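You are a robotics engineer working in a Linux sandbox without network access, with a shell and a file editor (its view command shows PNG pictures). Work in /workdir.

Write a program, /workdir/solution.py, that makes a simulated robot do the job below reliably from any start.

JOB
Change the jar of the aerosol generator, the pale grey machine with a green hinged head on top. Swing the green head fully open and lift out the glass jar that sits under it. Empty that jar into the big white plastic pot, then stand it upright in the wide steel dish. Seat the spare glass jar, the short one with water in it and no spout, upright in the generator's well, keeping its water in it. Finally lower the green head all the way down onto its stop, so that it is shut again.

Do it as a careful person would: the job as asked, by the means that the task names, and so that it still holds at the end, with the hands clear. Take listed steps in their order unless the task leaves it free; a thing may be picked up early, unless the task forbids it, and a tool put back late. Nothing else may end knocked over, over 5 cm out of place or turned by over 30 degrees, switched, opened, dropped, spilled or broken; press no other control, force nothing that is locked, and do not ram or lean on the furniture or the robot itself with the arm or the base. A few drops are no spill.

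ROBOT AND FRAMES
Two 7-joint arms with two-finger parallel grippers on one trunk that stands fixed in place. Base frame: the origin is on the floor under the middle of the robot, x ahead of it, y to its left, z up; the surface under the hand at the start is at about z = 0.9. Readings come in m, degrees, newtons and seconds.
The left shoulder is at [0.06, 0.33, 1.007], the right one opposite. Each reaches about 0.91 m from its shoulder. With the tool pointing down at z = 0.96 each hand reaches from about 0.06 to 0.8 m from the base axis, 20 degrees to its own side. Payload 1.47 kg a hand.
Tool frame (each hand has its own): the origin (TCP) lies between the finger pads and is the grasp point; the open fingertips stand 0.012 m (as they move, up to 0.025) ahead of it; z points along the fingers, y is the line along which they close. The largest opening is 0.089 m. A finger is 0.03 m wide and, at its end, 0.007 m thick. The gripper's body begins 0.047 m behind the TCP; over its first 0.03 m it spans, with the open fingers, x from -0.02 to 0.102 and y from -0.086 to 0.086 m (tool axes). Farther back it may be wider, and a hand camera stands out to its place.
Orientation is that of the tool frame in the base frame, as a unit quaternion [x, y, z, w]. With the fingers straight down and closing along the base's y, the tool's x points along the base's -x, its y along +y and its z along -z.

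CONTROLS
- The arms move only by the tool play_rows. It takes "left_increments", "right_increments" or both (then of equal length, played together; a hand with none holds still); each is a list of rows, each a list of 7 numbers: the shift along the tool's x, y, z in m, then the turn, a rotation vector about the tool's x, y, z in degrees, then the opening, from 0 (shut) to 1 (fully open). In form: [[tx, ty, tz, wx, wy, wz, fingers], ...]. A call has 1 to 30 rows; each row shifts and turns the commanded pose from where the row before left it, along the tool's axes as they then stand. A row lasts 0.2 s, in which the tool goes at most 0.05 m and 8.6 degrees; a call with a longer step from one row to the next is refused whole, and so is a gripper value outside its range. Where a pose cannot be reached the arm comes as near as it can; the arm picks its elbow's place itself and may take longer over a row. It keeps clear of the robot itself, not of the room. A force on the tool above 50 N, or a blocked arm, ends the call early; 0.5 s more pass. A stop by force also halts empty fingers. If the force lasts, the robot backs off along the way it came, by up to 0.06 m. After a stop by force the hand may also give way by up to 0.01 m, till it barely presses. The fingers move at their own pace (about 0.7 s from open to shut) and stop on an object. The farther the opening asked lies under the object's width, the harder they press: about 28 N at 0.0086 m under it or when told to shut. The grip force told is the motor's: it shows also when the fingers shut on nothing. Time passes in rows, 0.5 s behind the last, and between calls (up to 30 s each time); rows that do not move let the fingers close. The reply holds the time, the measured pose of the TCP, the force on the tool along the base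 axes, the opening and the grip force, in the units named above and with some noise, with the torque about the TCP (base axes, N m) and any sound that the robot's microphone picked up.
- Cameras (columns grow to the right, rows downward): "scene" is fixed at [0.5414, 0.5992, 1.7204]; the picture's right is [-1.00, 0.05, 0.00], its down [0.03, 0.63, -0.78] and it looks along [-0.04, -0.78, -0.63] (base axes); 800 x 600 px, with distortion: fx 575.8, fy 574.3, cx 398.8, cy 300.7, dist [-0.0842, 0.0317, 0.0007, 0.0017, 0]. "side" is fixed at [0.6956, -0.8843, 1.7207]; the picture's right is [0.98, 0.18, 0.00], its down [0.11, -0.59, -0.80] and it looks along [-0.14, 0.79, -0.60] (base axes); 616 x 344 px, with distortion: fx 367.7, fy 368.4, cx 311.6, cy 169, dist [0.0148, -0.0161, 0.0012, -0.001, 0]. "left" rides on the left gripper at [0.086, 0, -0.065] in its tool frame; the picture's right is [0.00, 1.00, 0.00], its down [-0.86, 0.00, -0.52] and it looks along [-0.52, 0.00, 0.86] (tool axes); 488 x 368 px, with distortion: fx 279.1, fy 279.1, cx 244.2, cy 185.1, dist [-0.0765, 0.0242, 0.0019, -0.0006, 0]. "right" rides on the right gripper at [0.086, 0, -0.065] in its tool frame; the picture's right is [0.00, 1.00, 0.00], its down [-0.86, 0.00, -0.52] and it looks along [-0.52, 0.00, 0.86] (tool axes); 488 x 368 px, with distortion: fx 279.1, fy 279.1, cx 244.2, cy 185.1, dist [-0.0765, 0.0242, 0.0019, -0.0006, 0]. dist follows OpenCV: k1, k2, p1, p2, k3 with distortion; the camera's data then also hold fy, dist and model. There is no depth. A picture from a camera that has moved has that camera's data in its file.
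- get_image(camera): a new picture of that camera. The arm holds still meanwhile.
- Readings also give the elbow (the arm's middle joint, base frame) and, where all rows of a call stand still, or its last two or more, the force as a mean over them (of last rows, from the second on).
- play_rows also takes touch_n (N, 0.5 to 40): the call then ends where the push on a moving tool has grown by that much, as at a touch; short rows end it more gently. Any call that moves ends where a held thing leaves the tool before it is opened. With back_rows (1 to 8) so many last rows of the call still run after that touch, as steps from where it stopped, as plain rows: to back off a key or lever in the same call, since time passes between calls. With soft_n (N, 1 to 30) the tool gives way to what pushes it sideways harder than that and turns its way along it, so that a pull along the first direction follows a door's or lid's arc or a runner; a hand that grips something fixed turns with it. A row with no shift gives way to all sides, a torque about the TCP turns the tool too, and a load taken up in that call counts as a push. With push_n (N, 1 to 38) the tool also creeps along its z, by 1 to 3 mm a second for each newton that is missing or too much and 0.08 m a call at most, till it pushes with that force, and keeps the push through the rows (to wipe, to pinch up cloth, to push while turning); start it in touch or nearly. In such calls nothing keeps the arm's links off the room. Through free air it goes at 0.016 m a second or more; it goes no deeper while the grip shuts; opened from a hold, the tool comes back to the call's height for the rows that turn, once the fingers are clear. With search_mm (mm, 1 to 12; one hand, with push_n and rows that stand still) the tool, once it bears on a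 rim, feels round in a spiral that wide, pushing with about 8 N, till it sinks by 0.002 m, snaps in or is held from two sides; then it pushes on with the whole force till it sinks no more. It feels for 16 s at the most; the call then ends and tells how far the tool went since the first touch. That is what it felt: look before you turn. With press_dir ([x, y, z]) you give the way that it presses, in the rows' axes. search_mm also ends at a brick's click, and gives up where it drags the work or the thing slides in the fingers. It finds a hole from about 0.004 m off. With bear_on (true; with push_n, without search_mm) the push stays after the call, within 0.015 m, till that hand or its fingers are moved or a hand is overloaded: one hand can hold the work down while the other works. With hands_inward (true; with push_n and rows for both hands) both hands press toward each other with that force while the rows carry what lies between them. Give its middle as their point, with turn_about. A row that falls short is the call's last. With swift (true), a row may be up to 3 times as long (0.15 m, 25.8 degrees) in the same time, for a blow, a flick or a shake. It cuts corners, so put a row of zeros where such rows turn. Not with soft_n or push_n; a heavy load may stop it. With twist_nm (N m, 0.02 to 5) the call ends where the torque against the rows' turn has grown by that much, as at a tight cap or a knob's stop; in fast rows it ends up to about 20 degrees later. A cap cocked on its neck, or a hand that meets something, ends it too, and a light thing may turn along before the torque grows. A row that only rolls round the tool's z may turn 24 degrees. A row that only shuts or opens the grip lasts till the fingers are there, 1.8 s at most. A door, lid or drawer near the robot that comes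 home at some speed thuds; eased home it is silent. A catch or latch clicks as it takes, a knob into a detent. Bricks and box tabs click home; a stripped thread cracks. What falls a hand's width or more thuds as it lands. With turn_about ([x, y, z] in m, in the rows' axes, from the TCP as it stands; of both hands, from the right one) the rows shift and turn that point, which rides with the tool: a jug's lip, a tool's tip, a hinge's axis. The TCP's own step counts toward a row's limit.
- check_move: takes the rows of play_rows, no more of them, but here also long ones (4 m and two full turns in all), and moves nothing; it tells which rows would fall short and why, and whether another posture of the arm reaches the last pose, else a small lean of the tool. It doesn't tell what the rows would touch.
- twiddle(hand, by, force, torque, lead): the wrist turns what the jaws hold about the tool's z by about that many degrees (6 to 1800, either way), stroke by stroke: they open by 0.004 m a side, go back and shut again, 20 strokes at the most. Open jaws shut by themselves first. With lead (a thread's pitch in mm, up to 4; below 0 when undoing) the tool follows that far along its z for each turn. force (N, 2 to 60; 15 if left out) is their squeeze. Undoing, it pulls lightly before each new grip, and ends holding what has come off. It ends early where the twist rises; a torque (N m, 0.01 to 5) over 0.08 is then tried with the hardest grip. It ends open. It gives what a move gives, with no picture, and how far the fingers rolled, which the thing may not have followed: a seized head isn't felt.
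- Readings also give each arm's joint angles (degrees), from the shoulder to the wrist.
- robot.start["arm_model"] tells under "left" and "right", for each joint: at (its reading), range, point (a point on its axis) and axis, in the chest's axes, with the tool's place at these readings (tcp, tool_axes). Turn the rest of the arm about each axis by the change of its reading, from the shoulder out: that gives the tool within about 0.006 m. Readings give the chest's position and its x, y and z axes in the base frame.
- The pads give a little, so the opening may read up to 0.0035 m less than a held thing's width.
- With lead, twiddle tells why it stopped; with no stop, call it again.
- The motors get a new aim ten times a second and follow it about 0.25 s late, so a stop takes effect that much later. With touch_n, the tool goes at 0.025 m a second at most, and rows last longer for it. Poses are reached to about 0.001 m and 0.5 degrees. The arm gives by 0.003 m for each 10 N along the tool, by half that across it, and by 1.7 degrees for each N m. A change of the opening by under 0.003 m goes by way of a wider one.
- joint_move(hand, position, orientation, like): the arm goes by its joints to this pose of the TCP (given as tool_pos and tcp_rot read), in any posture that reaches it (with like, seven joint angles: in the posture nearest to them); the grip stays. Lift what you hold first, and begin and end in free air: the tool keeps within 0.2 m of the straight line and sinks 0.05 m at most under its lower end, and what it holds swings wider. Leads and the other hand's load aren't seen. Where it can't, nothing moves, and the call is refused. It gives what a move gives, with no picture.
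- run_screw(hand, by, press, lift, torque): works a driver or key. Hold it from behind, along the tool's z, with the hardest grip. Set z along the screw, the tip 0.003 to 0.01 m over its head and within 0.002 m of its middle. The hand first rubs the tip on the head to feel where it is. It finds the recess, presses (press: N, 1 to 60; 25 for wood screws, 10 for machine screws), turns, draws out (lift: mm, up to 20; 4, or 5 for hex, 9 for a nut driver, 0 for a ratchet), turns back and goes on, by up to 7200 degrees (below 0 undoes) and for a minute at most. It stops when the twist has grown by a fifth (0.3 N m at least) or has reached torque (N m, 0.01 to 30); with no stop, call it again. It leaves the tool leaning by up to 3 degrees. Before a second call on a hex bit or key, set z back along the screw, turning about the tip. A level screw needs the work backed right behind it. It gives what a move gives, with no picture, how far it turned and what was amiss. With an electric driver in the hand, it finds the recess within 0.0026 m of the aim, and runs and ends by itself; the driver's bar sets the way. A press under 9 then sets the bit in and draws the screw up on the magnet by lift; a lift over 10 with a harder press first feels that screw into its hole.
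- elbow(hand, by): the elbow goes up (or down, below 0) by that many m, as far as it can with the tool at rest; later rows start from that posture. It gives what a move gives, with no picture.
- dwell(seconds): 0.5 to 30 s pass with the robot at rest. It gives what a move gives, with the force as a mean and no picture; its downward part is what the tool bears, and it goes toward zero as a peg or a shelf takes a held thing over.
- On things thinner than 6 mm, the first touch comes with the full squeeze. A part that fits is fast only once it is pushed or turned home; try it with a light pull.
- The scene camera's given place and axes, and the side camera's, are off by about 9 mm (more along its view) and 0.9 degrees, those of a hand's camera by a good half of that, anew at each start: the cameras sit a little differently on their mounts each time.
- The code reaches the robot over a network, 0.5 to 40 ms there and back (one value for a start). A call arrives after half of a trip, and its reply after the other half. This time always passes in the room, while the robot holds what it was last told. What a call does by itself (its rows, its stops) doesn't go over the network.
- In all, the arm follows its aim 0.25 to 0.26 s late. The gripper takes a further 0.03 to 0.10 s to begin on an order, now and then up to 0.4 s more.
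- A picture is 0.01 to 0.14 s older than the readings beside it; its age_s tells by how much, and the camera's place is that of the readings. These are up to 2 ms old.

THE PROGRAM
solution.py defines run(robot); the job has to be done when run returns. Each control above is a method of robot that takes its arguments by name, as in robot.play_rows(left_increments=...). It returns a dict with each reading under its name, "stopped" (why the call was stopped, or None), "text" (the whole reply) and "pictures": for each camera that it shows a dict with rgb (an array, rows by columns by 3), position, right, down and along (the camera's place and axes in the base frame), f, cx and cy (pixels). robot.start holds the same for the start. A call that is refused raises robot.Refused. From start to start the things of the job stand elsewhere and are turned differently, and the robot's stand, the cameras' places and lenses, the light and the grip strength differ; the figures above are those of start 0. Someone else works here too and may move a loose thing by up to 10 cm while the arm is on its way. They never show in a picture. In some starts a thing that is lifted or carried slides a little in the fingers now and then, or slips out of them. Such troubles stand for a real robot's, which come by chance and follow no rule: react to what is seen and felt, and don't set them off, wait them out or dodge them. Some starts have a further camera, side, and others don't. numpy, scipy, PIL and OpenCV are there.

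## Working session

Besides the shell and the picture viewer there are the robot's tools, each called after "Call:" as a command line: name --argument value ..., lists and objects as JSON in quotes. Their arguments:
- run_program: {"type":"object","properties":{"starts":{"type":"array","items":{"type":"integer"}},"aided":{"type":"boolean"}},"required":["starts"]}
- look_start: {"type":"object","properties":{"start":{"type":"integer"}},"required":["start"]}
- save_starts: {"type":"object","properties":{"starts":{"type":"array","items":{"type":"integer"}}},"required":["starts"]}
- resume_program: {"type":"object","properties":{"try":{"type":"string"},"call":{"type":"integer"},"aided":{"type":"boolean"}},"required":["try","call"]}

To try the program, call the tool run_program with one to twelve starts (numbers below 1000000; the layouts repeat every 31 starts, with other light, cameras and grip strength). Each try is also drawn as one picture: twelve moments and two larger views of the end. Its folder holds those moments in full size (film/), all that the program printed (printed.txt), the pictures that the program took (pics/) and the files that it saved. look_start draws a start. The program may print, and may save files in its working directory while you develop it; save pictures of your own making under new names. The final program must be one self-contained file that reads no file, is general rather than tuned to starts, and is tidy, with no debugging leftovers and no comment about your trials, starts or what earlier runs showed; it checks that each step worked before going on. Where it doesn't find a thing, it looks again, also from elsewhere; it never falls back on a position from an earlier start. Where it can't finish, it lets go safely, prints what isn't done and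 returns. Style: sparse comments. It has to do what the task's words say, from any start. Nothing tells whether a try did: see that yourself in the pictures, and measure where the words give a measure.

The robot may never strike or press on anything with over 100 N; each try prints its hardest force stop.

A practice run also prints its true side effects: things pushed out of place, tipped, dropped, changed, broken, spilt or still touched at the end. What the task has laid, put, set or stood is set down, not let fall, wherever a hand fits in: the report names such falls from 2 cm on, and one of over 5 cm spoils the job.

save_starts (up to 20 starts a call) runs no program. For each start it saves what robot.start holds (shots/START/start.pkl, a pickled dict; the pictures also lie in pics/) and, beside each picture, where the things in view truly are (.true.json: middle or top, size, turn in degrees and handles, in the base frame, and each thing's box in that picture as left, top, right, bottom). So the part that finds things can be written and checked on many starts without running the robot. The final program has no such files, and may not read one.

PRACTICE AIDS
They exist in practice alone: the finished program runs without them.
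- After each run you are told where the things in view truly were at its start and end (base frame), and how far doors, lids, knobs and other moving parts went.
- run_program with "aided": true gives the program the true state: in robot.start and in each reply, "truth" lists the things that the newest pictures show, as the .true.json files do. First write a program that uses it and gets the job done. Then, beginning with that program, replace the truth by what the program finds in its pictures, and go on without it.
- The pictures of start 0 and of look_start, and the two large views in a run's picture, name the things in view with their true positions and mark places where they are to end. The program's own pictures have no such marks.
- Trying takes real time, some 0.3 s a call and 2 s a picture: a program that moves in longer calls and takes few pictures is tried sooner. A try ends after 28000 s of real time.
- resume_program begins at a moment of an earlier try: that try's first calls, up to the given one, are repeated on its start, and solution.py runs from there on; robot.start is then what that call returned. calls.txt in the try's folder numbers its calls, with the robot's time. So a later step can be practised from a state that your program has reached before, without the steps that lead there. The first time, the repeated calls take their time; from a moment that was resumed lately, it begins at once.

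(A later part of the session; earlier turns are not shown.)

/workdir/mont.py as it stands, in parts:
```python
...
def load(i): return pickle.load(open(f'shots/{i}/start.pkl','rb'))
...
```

View /workdir/view/m0.png

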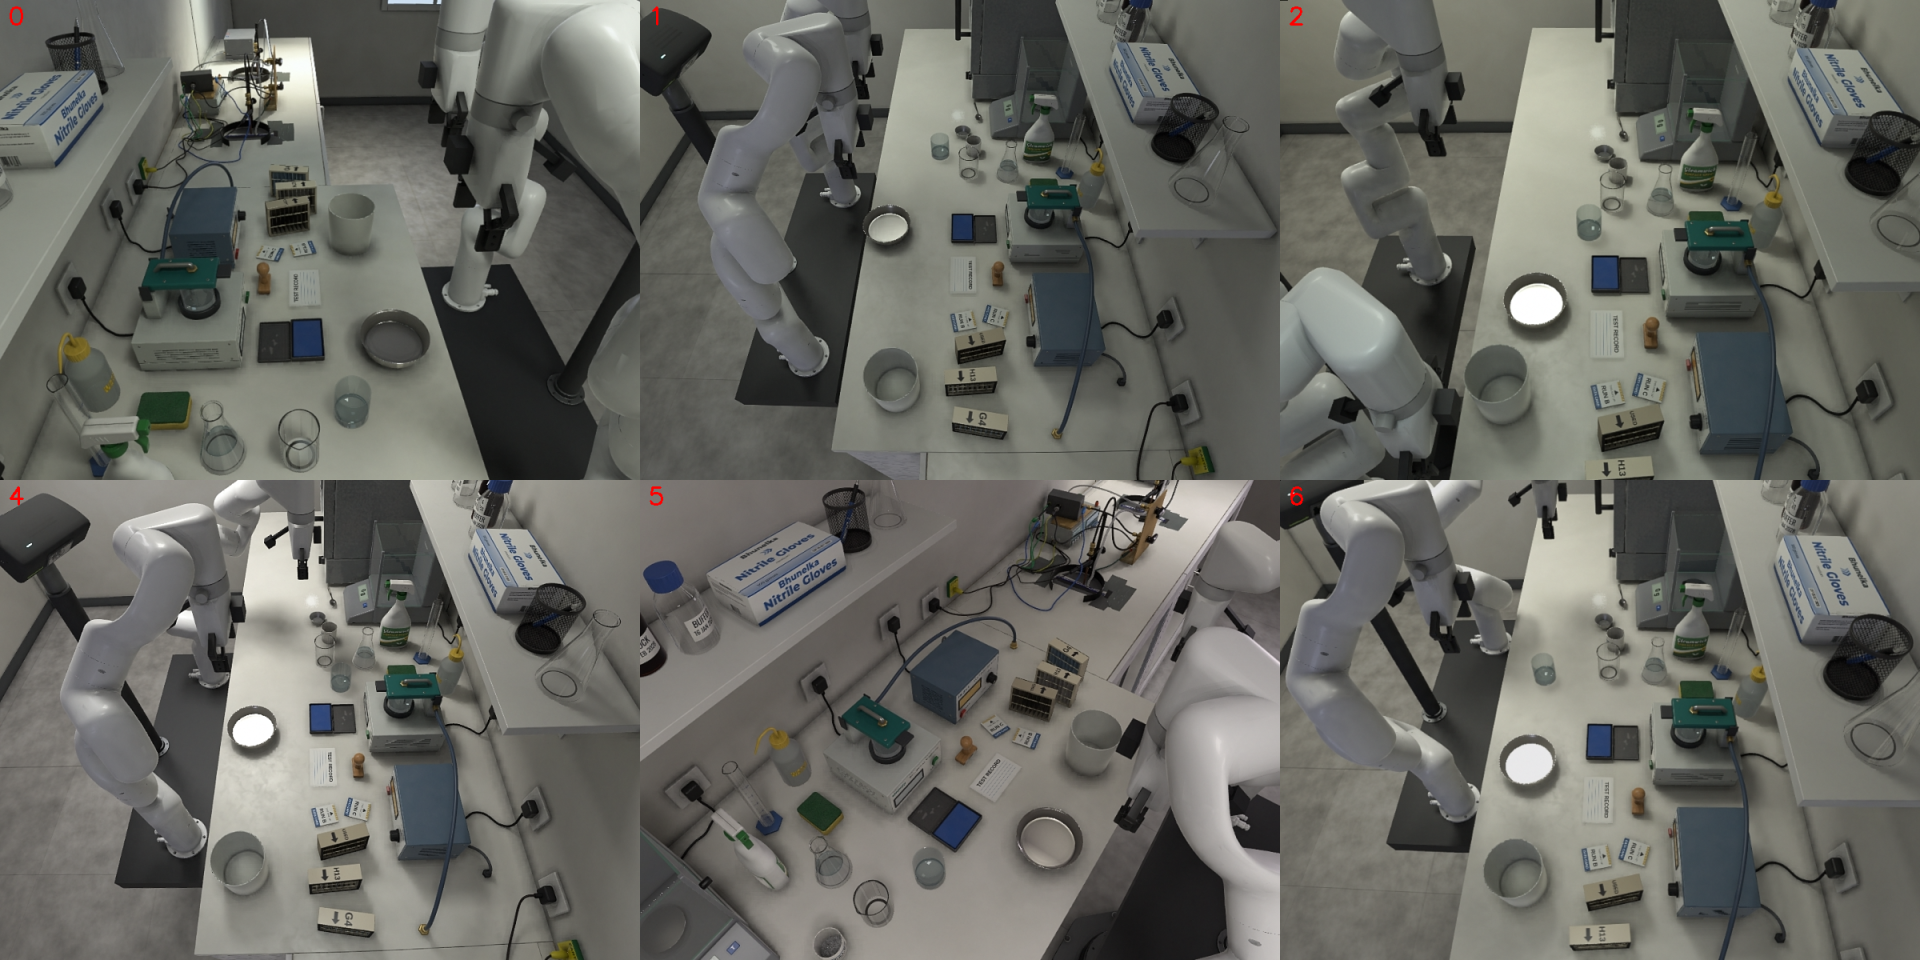

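View /workdir/view/m1.png

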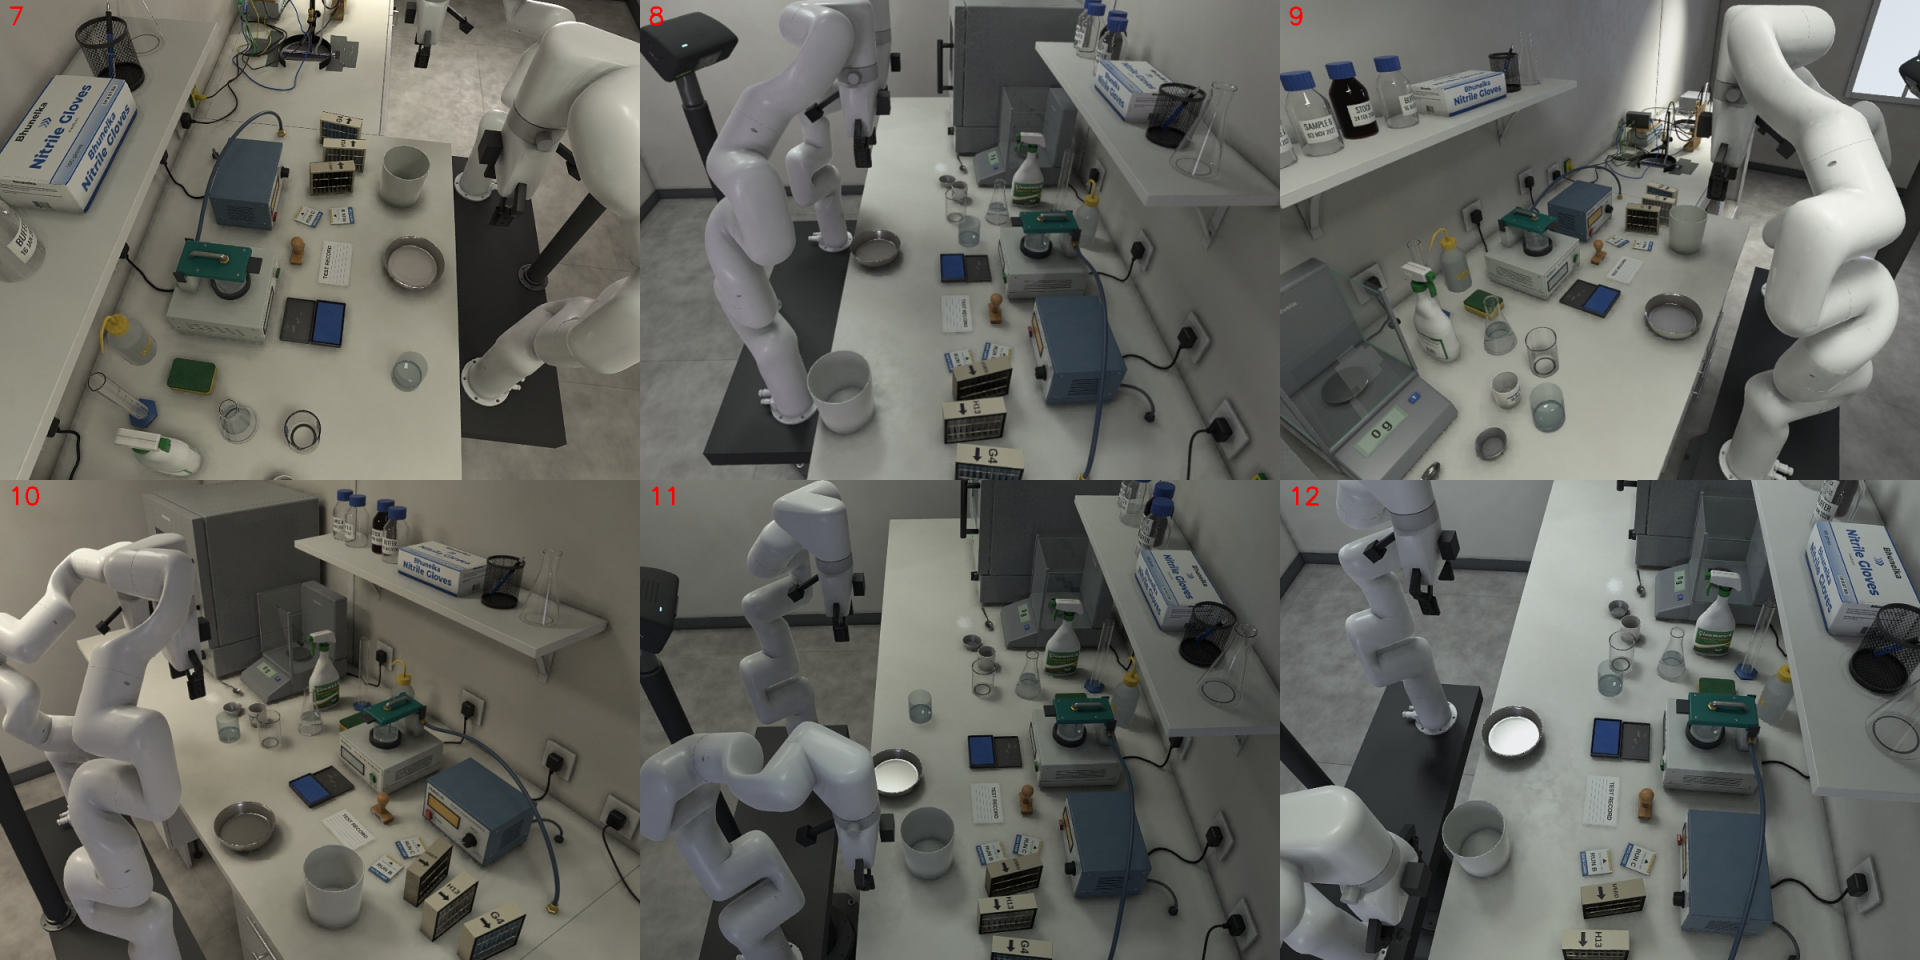

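```bash
cd /workdir && cat > crop.py <<'E'
import pickle,os,numpy as np,cv2,sys,json
ims=[]
for i in [0,5,7,9,10,8]:
    d=pickle.load(open(f'shots/{i}/start.pkl','rb'))
    t=[t for t in json.load(open(f'shots/{i}/pics/000_scene.true.json'))['things'] if t['name']=='generator head'][0]
    b=t['box'];cx=(b[0]+b[2])//2;cy=(b[1]+b[3])//2+25
    im=d['pictures']['scene']['rgb'][cy-80:cy+80,cx-90:cx+90,::-1]
    ims.append(cv2.resize(im,None,fx=3.4,fy=3.4,interpolation=cv2.INTER_CUBIC))
cv2.imwrite('view/gen.png',np.vstack([np.hstack(ims[:3]),np.hstack(ims[3:])]))
E
python3 crop.py; python3 - <<'E'
import pickle,json,glob,os,numpy as np
ids=sorted(int(x) for x in os.listdir('/workdir/shots'))
from collections import defaultdict
R=defaultdict(list)
for i in ids:
    T={}
    for f in glob.glob(f'/workdir/shots/{i}/pics/*.true.json'):
        for t in json.load(open(f))['things']: T[t['name']]=t
    w=np.array(T['well of the generator']['top']);w[2]=0
    for n,t in T.items():
        c=np.array(t.get('centre',t.get('top')))-w
        R[n].append((i,c.round(3).tolist(),t.get('size'),t.get('yaw')))
for n,v in R.items():
    a=np.array([x[1] for x in v]); print(n,len(v),a.min(0),a.max(0),v[0][2],[x[0] for x in v][:6])
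E
```

```text
generator head 30 [0.019 0.    1.091] [0.019 0.    1.091] None [0, 1, 2, 4, 5, 6]
generator jar 30 [0.    0.    1.039] [0.    0.    1.039] [0.068, 0.068, 0.079] [0, 1, 2, 4, 5, 6]
waste water pot 30 [-0.479 -0.479  0.965] [-0.351 -0.14   0.965] [0.124, 0.121, 0.13] [0, 1, 2, 4, 5, 6]
steel parts dish 30 [-0.48  -0.192  0.921] [-0.357  0.189  0.921] [0.15, 0.146, 0.042] [0, 1, 2, 4, 5, 6]
spare jar 30 [-0.502 -0.038  0.939] [-0.127  0.4    0.939] [0.068, 0.068, 0.079] [0, 1, 2, 4, 5, 6]
well of the generator 30 [0. 0. 1.] [0. 0. 1.] [0.074, 0.074] [0, 1, 2, 4, 5, 6]
absolute filter 19 [-0.21 -0.47  0.95] [-0.21 -0.47  0.95] [0.036, 0.12, 0.1] [2, 5, 7, 9, 11, 12]
coarse filter 19 [-0.19  -0.565  0.95 ] [-0.19  -0.565  0.95 ] [0.036, 0.12, 0.1] [2, 5, 7, 9, 11, 12]
clogged filter 19 [-0.185 -0.38   0.95 ] [-0.185 -0.38   0.95 ] [0.036, 0.12, 0.1] [2, 5, 7, 9, 11, 12]
cleaner spray trigger 5 [0.008 0.37  1.125] [0.008 0.37  1.125] None [4, 6, 14, 19, 20]
beaker 6 [-0.205  0.29   0.947] [-0.205  0.29   0.947] [0.075, 0.071, 0.095] [4, 6, 10, 14, 19, 20]
salt pot 6 [-0.185  0.4    0.93 ] [-0.185  0.4    0.93 ] [0.058, 0.057, 0.06] [4, 6, 10, 14, 19, 20]
weighing dish 7 [-0.225  0.505  0.912] [-0.225  0.505  0.912] [0.062, 0.06, 0.023] [4, 6, 10, 14, 19, 20]
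flask of salt water 2 [-0.065  0.28   0.972] [-0.065  0.28   0.972] [0.084, 0.084, 0.145] [4, 14]
lab balance tare button 5 [-0.044  0.52   0.961] [-0.043  0.52   0.961] None [4, 6, 14, 19, 20]
lab balance side door 2 [0.075 0.478 1.092] [0.075 0.479 1.092] None [4, 14]
cleaner spray 2 [0.045 0.37  1.035] [0.045 0.37  1.035] [0.111, 0.058, 0.27] [4, 14]
stirring spoon 6 [-0.165  0.65   0.907] [-0.165  0.65   0.907] [0.14, 0.029, 0.014] [4, 6, 14, 19, 20, 22]
lab oven heat dial 2 [-0.196  0.815  0.972] [-0.196  0.815  0.972] None [6, 22]
lab oven door 2 [-0.179  0.971  1.255] [-0.178  0.972  1.255] None [6, 22]
memory card 13 [-0.225 -0.29   0.902] [-0.135 -0.275  0.902] [0.054, 0.064, 0.005] [9, 13, 15, 16, 17, 18]
fan speed dial 6 [-0.057 -0.372  0.962] [-0.057 -0.372  0.962] None [13, 15, 17, 21, 23, 24]
balance pan 1 [0.077 0.58  0.993] [0.077 0.58  0.993] [0.09, 0.09, 0.016] [14]
test record card 1 [-0.225 -0.14   0.901] [-0.225 -0.14   0.901] [0.127, 0.076, 0.002] [21]
```

View /workdir/view/gen.png

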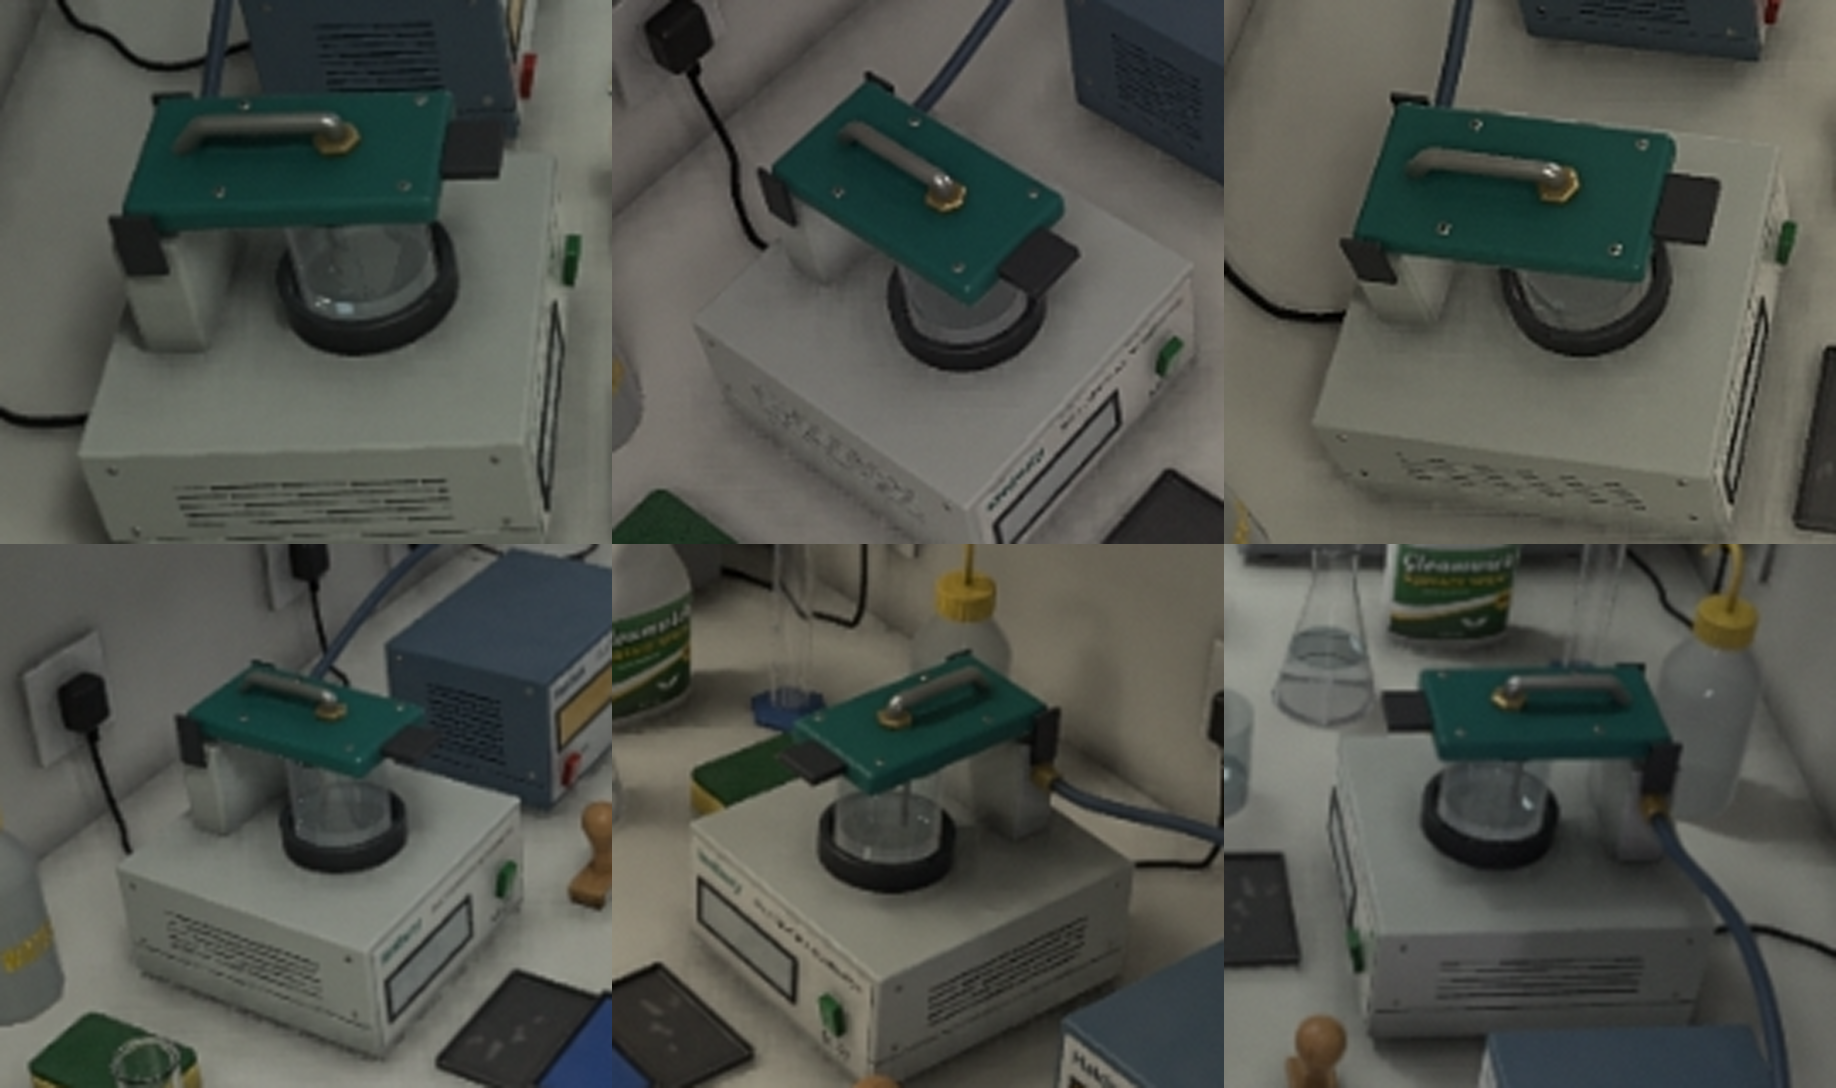

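```bash
cd /workdir && cat > kin.py <<'E'
import numpy as np, pickle, json, glob, cv2
from scipy.spatial.transform import Rotation as Rot
def load(i): return pickle.load(open(f'/workdir/shots/{i}/start.pkl','rb'))
def truth(i):
    T={}
    for f in glob.glob(f'/workdir/shots/{i}/pics/*.true.json'):
        for t in json.load(open(f))['things']: T[t['name']]=t
    return T
def rod(a,t):
    K=np.array([[0,-a[2],a[1]],[a[2],0,-a[0]],[-a[1],a[0],0]])
    return np.eye(3)+np.sin(t)*K+(1-np.cos(t))*K@K
class Arm:
    def __init__(s,start,side):
        m=start['arm_model'][side]; c=np.array(start['chest position'])
        s.q0=np.radians(m['at']); s.lim=np.radians(m['range']); s.pt=np.array(m['point'])+c
        s.ax=np.array(m['axis']); s.ax/=np.linalg.norm(s.ax,axis=1)[:,None]
        s.tcp=np.array(m['tcp'])+c; s.R0=Rot.from_matrix(np.array(m['tool_axes']).T).as_matrix()
    def fk(s,q):
        R=np.eye(3);t=np.zeros(3);P=[];A=[]
        for i in range(7):
            P.append(R@s.pt[i]+t);A.append(R@s.ax[i])
            Ri=rod(s.ax[i],q[i]-s.q0[i]); t=t+R@(s.pt[i]-Ri@s.pt[i]); R=R@Ri
        return R@s.tcp+t,R@s.R0,np.array(P),np.array(A)
def project(cam,X):
    X=np.atleast_2d(X)-np.array(cam['position'])
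    x=X@np.array(cam['right']);y=X@np.array(cam['down']);z=X@np.array(cam['along'])
    x=x/z;y=y/z;k1,k2,p1,p2,k3=cam['dist'];r2=x*x+y*y;g=1+k1*r2+k2*r2*r2+k3*r2**3
    return np.c_[cam['f']*(x*g+2*p1*x*y+p2*(r2+2*x*x))+cam['cx'],cam['fy']*(y*g+p1*(r2+2*y*y)+2*p2*x*y)+cam['cy']]
def ray(cam,uv):
    K=np.array([[cam['f'],0,cam['cx']],[0,cam['fy'],cam['cy']],[0,0,1]])
    n=cv2.undistortPoints(np.array(uv,float).reshape(-1,1,2),K,np.array(cam['dist'],float)).reshape(-1,2)
    d=n[:,:1]*np.array(cam['right'])+n[:,1:]*np.array(cam['down'])+np.array(cam['along'])
    return d/np.linalg.norm(d,axis=1)[:,None]
def tri(obs):
    A=np.zeros((3,3));b=np.zeros(3)
    for o,d in obs:
        M=np.eye(3)-np.outer(d,d);A+=M;b+=M@o
    X=np.linalg.solve(A,b)
    return X,[float(np.linalg.norm(np.cross(X-o,d))) for o,d in obs]
E
python3 - <<'E'
import sys; sys.path.insert(0,'/workdir')
from kin import *
np.set_printoptions(precision=4,suppress=True)
d=load(0)
for side in ('left','right'):
    a=Arm(d,side)
    p,R,P,A=a.fk(np.zeros(7)); print(side,p,'\n',R,'\n',P,'\n',A)
    for j4 in (-3,10,30,90,150,170,181):
        q=np.zeros(7);q[3]=np.radians(j4);P=a.fk(q)[2];print(j4,np.linalg.norm(P[5]-P[1]).round(3),end='; ')
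# shelf corner: from montage pixel guesses
obs=[]
for i,uv in [(0,(215,73)),(5,((955-640)*1.25,(521-480)*1.25)),(9,((1577-1280)*1.25,81*1.25)),(8,((1150-640)*1.25,198*1.25)),(1,((1133-640)*1.25,231*1.25)),(10,(557*1.25,(652-480)*1.25)),(4,(503*1.25,(728-480)*1.25))]:
    c=load(i)['pictures']['scene'];w=np.array(truth(i)['well of the generator']['top']);w[2]=0
    obs.append((c['position']-w,ray(c,uv)[0]))
print(tri(obs))
E
```

```text
left [-0.041   0.3299  1.8892] 
 [[-1.      0.0001 -0.0001]
 [-0.0001 -1.     -0.0001]
 [-0.0001 -0.0001  1.    ]] 
 [[ 0.06    0.33    1.0069]
 [ 0.06    0.33    1.0069]
 [ 0.06    0.33    1.2999]
 [ 0.1125  0.3301  1.2999]
 [ 0.035   0.33    1.6424]
 [ 0.035   0.33    1.6424]
 [-0.0411  0.3299  1.7394]] 
 [[ 0.      0.     -1.    ]
 [-0.      1.      0.    ]
 [ 0.     -0.     -1.    ]
 [-0.      1.     -0.    ]
 [ 0.     -0.0001 -1.    ]
 [-0.      1.      0.    ]
 [ 0.0001  0.0001 -1.    ]]
-3 0.632; 10 0.645; 30 0.648; 90 0.542; 150 0.293; 170 0.191; 181 0.134; right [-0.0409 -0.3299  1.8893] 
 [[-1.      0.0002  0.0001]
 [-0.0002 -1.      0.0001]
 [ 0.0001  0.0001  1.    ]] 
 [[ 0.06   -0.33    1.0069]
 [ 0.06   -0.33    1.0069]
 [ 0.06   -0.33    1.2999]
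 [ 0.1125 -0.33    1.2999]
 [ 0.0351 -0.33    1.6424]
 [ 0.0351 -0.33    1.6424]
 [-0.0409 -0.33    1.7395]] 
 [[ 0.      0.      1.    ]
 [-0.0001  1.      0.    ]
 [ 0.      0.0001  1.    ]
 [-0.0001  1.      0.    ]
 [ 0.0001  0.      1.    ]
 [-0.      1.     -0.0001]
 [ 0.0001  0.0001  1.    ]]
-3 0.632; 10 0.645; 30 0.648; 90 0.541; 150 0.293; 170 0.191; 181 0.134; (array([ 0.0485, -0.3614,  1.404 ]), [0.012563733591642687, 0.009776881321297733, 0.0075527539387304655, 0.0050645212516770115, 0.01254835528730526, 0.0159286784308607, 0.006247221736967704])
```

```bash
cd /workdir
cat > devlib.py <<'E'
import numpy as np, pickle
from scipy.spatial.transform import Rotation as Rot
np.set_printoptions(precision=4,suppress=True,linewidth=160)
def ori(az,p,roll=0):
    az,p=np.radians([az,p])
    z=np.array([np.cos(p)*np.cos(az),np.cos(p)*np.sin(az),-np.sin(p)]);x=np.array([np.sin(p)*np.cos(az),np.sin(p)*np.sin(az),np.cos(p)])
    return np.c_[x,np.cross(z,x),z]@Rot.from_euler('z',roll,degrees=True).as_matrix()
class Bot:
    def __init__(s,robot):
        s.r=robot;s.last=robot.start;s.open={'left':1.,'right':1.};s.n=0
    def pose(s,h): return np.array(s.last[h+'_tool_pos']),Rot.from_quat(s.last[h+'_tcp_rot']).as_matrix()
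    def rows(s,h,way,step=0.04,turn=7.,grip=None):
        p,R=s.pose(h);rows=[];g=s.open[h] if grip is None else grip
        for p1,R1 in way:
            p1=np.array(p1,float);w=Rot.from_matrix(R.T@R1).as_rotvec()
            n=max(1,int(np.ceil(max(np.linalg.norm(p1-p)/step,np.degrees(np.linalg.norm(w))/turn))))
            d=(p1-p)/n
            for k in range(n):
                rows.append([*(R.T@d).tolist(),*np.degrees(w/n).tolist(),g]);R=R@Rot.from_rotvec(w/n).as_matrix()
            p=p1
        return rows
    def show(s,h,tag=''):
        L=s.last;print(tag,'t',L['time_s'],h,L[h+'_tool_pos'],L[h+'_tcp_rot'],'F',L[h+'_ft_force'],'T',L[h+'_wrist_torque'],'op',L[h+'_opening'],L[h+'_grip_force'],'q',L[h+'_joint angles'],'stop',L['stopped'], [l for l in L['text'].split('\n') if not l.startswith(('left_','right_','time_s','chest'))])
    def go(s,h,way,step=0.04,turn=7.,grip=None,tag='',**kw):
        rows=s.rows(h,way,step,turn,grip)
        if grip is not None: s.open[h]=grip
        for k in range(0,len(rows),30):
            s.last=s.r.play_rows(**{h+'_increments':rows[k:k+30]},**kw)
            if s.last['stopped']: break
        s.show(h,tag);return s.last
    def grip(s,h,g,n=1):
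        s.open[h]=g;s.last=s.r.play_rows(**{h+'_increments':[[0,0,0,0,0,0,g]]*n});s.show(h,'grip')
    def jm(s,h,p,R,like=None):
        kw={} if like is None else {'like':list(map(float,like))}
        s.last=s.r.joint_move(hand=h,position=list(map(float,p)),orientation=Rot.from_matrix(R).as_quat().tolist(),**kw);s.show(h,'jm')
    def pic(s,c):
        r=s.r.get_image(camera=c);return r['pictures'][c]
def things(start): return {t['name']:t for t in start['truth']} if isinstance(start['truth'],list) else {t['name']:t for t in start['truth']['things']}
E
cat > e1.py <<'E'
def run(robot):
    b=Bot(robot);print(robot.start['truth'])
    print([a for a in dir(robot) if not a.startswith('_')])
    W=np.array([0.755,-0.09,1.0]);h='right'
    b.jm('left',[0.25,0.4,1.3],ori(0,80),[0,-10,0,60,0,120,0])
    b.jm(h,[0.42,-0.2,1.3],ori(20,60),[20,-10,0,60,0,100,0])
    print(b.last['text'],list(b.last['pictures']))
    b.pic(h)
    r=robot.check_move(right_increments=[[0,0,0.2,0,0,0,1],[0,0,0.4,0,0,0,1]]);print(r)
    b.go(h,[(W+[-0.12,0,0.22],ori(0,35))]);print(b.last['text'],list(b.last['pictures']));b.pic(h)
    b.go(h,[(W+[-0.13,0,0.13],ori(0,15))]);b.pic(h)
    b.go(h,[(W+[-0.15,0,0.09],ori(0,0))]);b.pic(h);b.pic('scene');b.pic('side')
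    b.go(h,[(W+[-0.13,-0.11,0.11],ori(45,10))]);b.pic(h)
    b.go(h,[(W+[-0.07,-0.05,0.2],ori(30,35))]);b.pic(h)
    b.go(h,[(W+[-0.15,0,0.26],ori(0,0))]);b.pic(h);b.pic('scene');b.pic('side')
E
cat devlib.py e1.py > solution.py
```

```text
(no output)
```

Call:
run_program --starts '[0]' --aided true

```text
start 0: the program ran to its end; ended at 18 s after 20 calls; force stops 0; side effects: none; picture: runs/003_start0/film.png
truly, at the start (base frame, m): generator head middle [0.774, -0.09, 1.091], turned to -0.0 degrees (shut 0.0, open 100.0); generator jar middle [0.755, -0.09, 1.039], turned -90.0 degrees; waste water pot middle [0.399, -0.399, 0.965], turned -18.0 degrees; steel parts dish middle [0.34, -0.035, 0.921], turned 130.0 degrees; spare jar middle [0.45, 0.122, 0.939], turned -6.0 degrees; well of the generator top [0.755, -0.09, 1.0], turned -90.0 degrees
truly, at the end (base frame, m): generator head middle [0.774, -0.09, 1.091], turned to -0.0 degrees (shut 0.0, open 100.0); generator jar middle [0.755, -0.09, 1.039], turned -90.0 degrees; waste water pot middle [0.399, -0.399, 0.965], turned -18.0 degrees; steel parts dish middle [0.34, -0.035, 0.921], turned 130.0 degrees; spare jar middle [0.45, 0.122, 0.939], turned -6.0 degrees; well of the generator top [0.755, -0.09, 1.0], turned -90.0 degrees; generator switch middle [0.664, -0.154, 0.951], turned to -12.0 degrees (shut -12.0, open 12.0); aerosol generator middle [0.775, -0.09, 0.988], turned -90.0 degrees; rubber stamp middle [0.63, -0.24, 0.939], turned -90.0 degrees; ink pad middle [0.565, -0.06, 0.908], turned -90.0 degrees; fan switch middle [0.704, -0.328, 0.936], turned to -12.0 degrees (shut -12.0, open 12.0); test record card middle [0.53, -0.23, 0.901], turned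 -90.0 degrees; box of nitrile gloves middle [0.93, -0.07, 1.443], turned -90.0 degrees; aerosol hose middle [0.804, -0.441, 1.062]; pen pot middle [0.93, -0.25, 1.459], turned -90.0 degrees; fan control box middle [0.785, -0.405, 0.965], turned -90.0 degrees
truly, parts that move: generator head turns from 0 (shut) to 100 (open) degrees: -0 at the start, -0 to -0 on the way, -0 at the end; generator switch turns from -12 (shut) to 12 (open) degrees: -12 at the start, -12 to -12 on the way, -12 at the end; fan switch turns from -12 (shut) to 12 (open) degrees: -12 at the start, -12 to -12 on the way, -12 at the end; cleaner spray trigger turns from 0 (shut) to 20 (open) degrees: -0 at the start, -0 to -0 on the way, -0 at the end
 [4.8, -2.8, 22.1, 102.1, -38.2, 35.4, 50.0] stop None ["right joints allow a turn about the tool's z of: [120.0, -220.0]"]
time_s: 8.5
left_tool_pos: [0.2503, 0.4, 1.3003]
left_tcp_rot: [0.996, -0.001, 0.086, 0.001]
left_ft_force: [-0.4, 0.0, -0.8]
left_wrist_torque: [0.01, 0.02, 0.01]
left_opening: 0.0886
left_grip_force: 0.0
left_joint angles: [-26.9, -39.0, 0.1, 93.1, 5.2, 116.9, -24.2]
left_elbow: [-0.071, 0.2629, 1.2674]
right_tool_pos: [0.635, -0.0904, 1.2196]
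right_tcp_rot: [0.888, -0.001, 0.46, -0.001]
right_ft_force: [0.4, 0.8, -0.6]
right_wrist_torque: [-0.02, -0.02, 0.0]
right_opening: 0.0887
right_grip_force: 0.2
right_joint angles: [4.8, -2.8, 22.1, 102.1, -38.2, 35.4, 50.0]
right_elbow: [0.093, -0.3082, 1.3053]
right joints allow a turn about the tool's z of: [120.0, -220.0]
chest position: [0.0001, -0.0, 1.0069]
chest axes: [[1.0, 0.0001, -0.0001], [-0.0001, 1.0, 0.0], [0.0001, 0.0, 1.0]] []
 t 9.7 right [0.6251, -0.0888, 1.132] [0.792, 0.002, 0.61, -0.004] F [-0.4, 0.9, -1.3] T [0.01, -0.04, -0.02] op 0.0887 0.0 q [0.1, -4.0, 26.0, 118.5, -106.7, 25.3, 117.4] stop None ["right joints allow a turn about the tool's z of: [50.0, -290.0]"]
 t 10.9 right [0.6059, -0.0914, 1.0899] [0.707, 0.001, 0.707, 0.005] F [-0.3, -0.5, 0.4] T [-0.02, 0.01, 0.0] op 0.0887 0.1 q [3.3, -2.8, 29.6, 130.3, -132.6, 47.9, 145.2] stop None ["right joints allow a turn about the tool's z of: [30.0, -320.0]"]
 t 15.0 right [0.6243, -0.1991, 1.1073] [0.707, 0.29, 0.596, -0.247] F [0.6, -1.5, 0.0] T [-0.03, 0.01, 0.06] op 0.0887 0.1 q [106.4, -57.8, -86.9, 107.3, -163.6, -12.3, 103.7] stop None ["right joints allow a turn about the tool's z of: [360.0, -290.0]"]
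 t 16.6 right [0.6811, -0.1455, 1.1962] [0.85, 0.234, 0.455, -0.128] F [0.9, -0.1, 0.5] T [-0.01, 0.02, 0.03] op 0.0887 0.1 q [175.6, -28.5, -155.3, 50.6, -173.8, -49.0, 159.1] stop None ['right hand out of reach, approached as far as the arm can: row 5 (row 5: joint 1, 5 at its end (1 is at the shoulder); short by 0.007 m and 2.0 degrees)', "right joints allow a turn about the tool's z of: [10.0, -330.0]"]
 t 17.5 right [0.6634, -0.1329, 1.2089] [0.827, 0.183, 0.522, -0.1] F [-0.1, -0.9, 0.1] T [-0.05, -0.04, 0.02] op 0.0887 0.1 q [176.1, -12.6, -157.6, 74.3, -174.8, -30.2, 167.2] stop None ['right hand out of reach, approached as far as the arm can: row 2 (row 2: joint 1, 5 at its end (1 is at the shoulder); short by 0.007 m and 3.0 degrees)', "right joints allow a turn about the tool's z of: [10.0, -340.0]"]
```

```bash
cd /workdir/runs/003_start0 && ls . pics film && cut -c1-420 printed.txt | head -12; sed -n '/^{/p' printed.txt | cut -c1-1200 ; cat calls.txt | cut -c1-200 | head -30; cd /workdir; cat > tile.py <<'E'
import sys,cv2,numpy as np
def tile(fs,out,cols=3,w=640):
    ims=[]
    for f in fs:
        im=cv2.imread(f) if isinstance(f,str) else f
        h=int(w*0.755);s=min(w/im.shape[1],h/im.shape[0]);r=cv2.resize(im,None,fx=s,fy=s,interpolation=cv2.INTER_CUBIC if s>1 else cv2.INTER_AREA)
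        c=np.zeros((h,w,3),np.uint8);c[:r.shape[0],:r.shape[1]]=r[:h,:w]
        if isinstance(f,str): cv2.putText(c,'/'.join(f.split('/')[-3::2]),(5,16),0,.5,(0,0,255),1)
        ims.append(c)
    while len(ims)%cols: ims.append(np.zeros_like(ims[0]))
    cv2.imwrite(out,np.vstack([np.hstack(ims[k:k+cols]) for k in range(0,len(ims),cols)]))
if __name__=='__main__':
    tile(sys.argv[3:],'/workdir/view/t.png',int(sys.argv[1]),int(sys.argv[2]))
E
python3 tile.py 3 640 runs/003_start0/pics/*right.png
```

```text
.:
calls.txt
film
film.png
pics
printed.txt
solution.py

film:
00_0s.png
01_0s.png
02_6s.png
03_6s.png
04_11s.png
05_11s.png
06_17s.png
07_17s.png
08_18s.png
09_18s.png
10_18s.png
11_18s.png

pics:
000_left.json
000_left.png
000_right.json
000_right.png
000_scene.json
000_scene.png
000_side.json
000_side.png
004_right.json
004_right.png
007_right.json
007_right.png
009_right.json
009_right.png
011_right.json
011_right.png
012_scene.json
012_scene.png
013_side.json
013_side.png
015_right.json
015_right.png
018_right.json
018_right.png
020_right.json
020_right.png
021_scene.json
021_scene.png
022_side.json
022_side.png
[{'name': 'generator head', 'centre': [0.774, -0.09, 1.091], 'handles': [[0.688, -0.09, 1.094]], 'moves': 'turns', 'axis': [0.0, 1.0, 0.0], 'pivot': [0.844, -0.09, 1.09], 'now': -0.0, 'shut_open': [0.0, 100.0]}, {'name': 'generator jar', 'centre': [0.755, -0.09, 1.039], 'size': [0.068, 0.068, 0.079], 'yaw': -90.0, 'tilt': 0, 'foot_top_z': [1.0, 1.079]}, {'name': 'waste water pot', 'centre': [0.399, -0.399, 0.965], 's
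['Refused', 'start']
jm t 2.9 left [0.25, 0.4002, 1.3002] [0.996, 0.001, 0.087, 0.002] F [0.0, -0.2, -0.6] T [-0.02, 0.02, 0.01] op 0.0886 0.0 q [-27.0, -39.0, 0.1, 93.1, 5.2, 116.9, -24.1] stop None []
jm t 6.4 right [0.4199, -0.2001, 1.3] [0.951, 0.168, 0.255, -0.044] F [-0.4, 0.1, -0.3] T [0.0, -0.01, -0.01] op 0.0887 0.0 q [18.3, -30.3, 0.9, 100.4, 0.8, 79.8, -0.7] stop None []
time_s: 6.4
left_tool_pos: [0.2502, 0.4, 1.3003]
left_tcp_rot: [0.996, -0.001, 0.086, 0.001]
left_ft_force: [-0.3, 0.1, 0.7]
left_wrist_torque: [0.01, 0.01, 0.01]
left_opening: 0.0886
left_grip_force: 0.2
left_joint angles: [-26.9, -39.0, 0.1, 93.1, 5.2, 117.0, -24.2]
{'stopped': None, 'text': 'every row is in reach', 'every row is in reach': '', 'truth': [{'name': 'generator head', 'centre': [0.774, -0.09, 1.091], 'handles': [[0.688, -0.09, 1.094]], 'moves': 'turns', 'axis': [0.0, 1.0, 0.0], 'pivot': [0.844, -0.09, 1.09], 'now': -0.0, 'shut_open': [0.0, 100.0]}, {'name': 'generator jar', 'centre': [0.755, -0.09, 1.039], 'size': [0.068, 0.068, 0.079], 'yaw': -90.0, 'tilt': 0, 'foot_top_z': [1.0, 1.079]}, {'name': 'waste water pot', 'centre': [0.399, -0.399, 0.965], 'size': [0.124, 0.121, 0.13], 'yaw': -18.0, 'tilt': 0, 'foot_top_z': [0.9, 1.03]}, {'name': 'steel parts dish', 'centre': [0.34, -0.035, 0.921], 'size': [0.15, 0.146, 0.042], 'yaw': 130.0, 'tilt': 0, 'foot_top_z': [0.9, 0.942]}, {'name': 'spare jar', 'centre': [0.45, 0.122, 0.939], 'size': [0.068, 0.068, 0.079], 'yaw': -6.0, 'tilt': 0, 'foot_top_z': [0.9, 0.979]}, {'name': 'well of the generator', 'top': [0.755, -0.09, 1.0], 'size': [0.074, 0.074], 'yaw': -90.0}, {'name': 'test record card', 'centre': [0.53, -0.23, 0.901], 'size': [0.127, 0.076, 0.002], 'yaw': -90.0, 'tilt': 0, 'foot_top_z': [0.9, 0.902]}, {'name': 'generator switch',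 'centre': [0.664, -0.154, 0.951], 'handles': [[0.6
1 2.9 s joint_move
2 6.4 s joint_move
3 6.4 s get_image
4 6.4 s check_move
5 8.5 s play_rows
6 8.5 s get_image
7 9.7 s play_rows
8 9.7 s get_image
9 10.9 s play_rows
10 10.9 s get_image
11 10.9 s get_image
12 11.0 s get_image
13 15.0 s play_rows
14 15.0 s get_image
15 16.6 s play_rows
16 16.6 s get_image
17 17.5 s play_rows
18 17.5 s get_image
19 17.6 s get_image
20 17.6 s get_image
```

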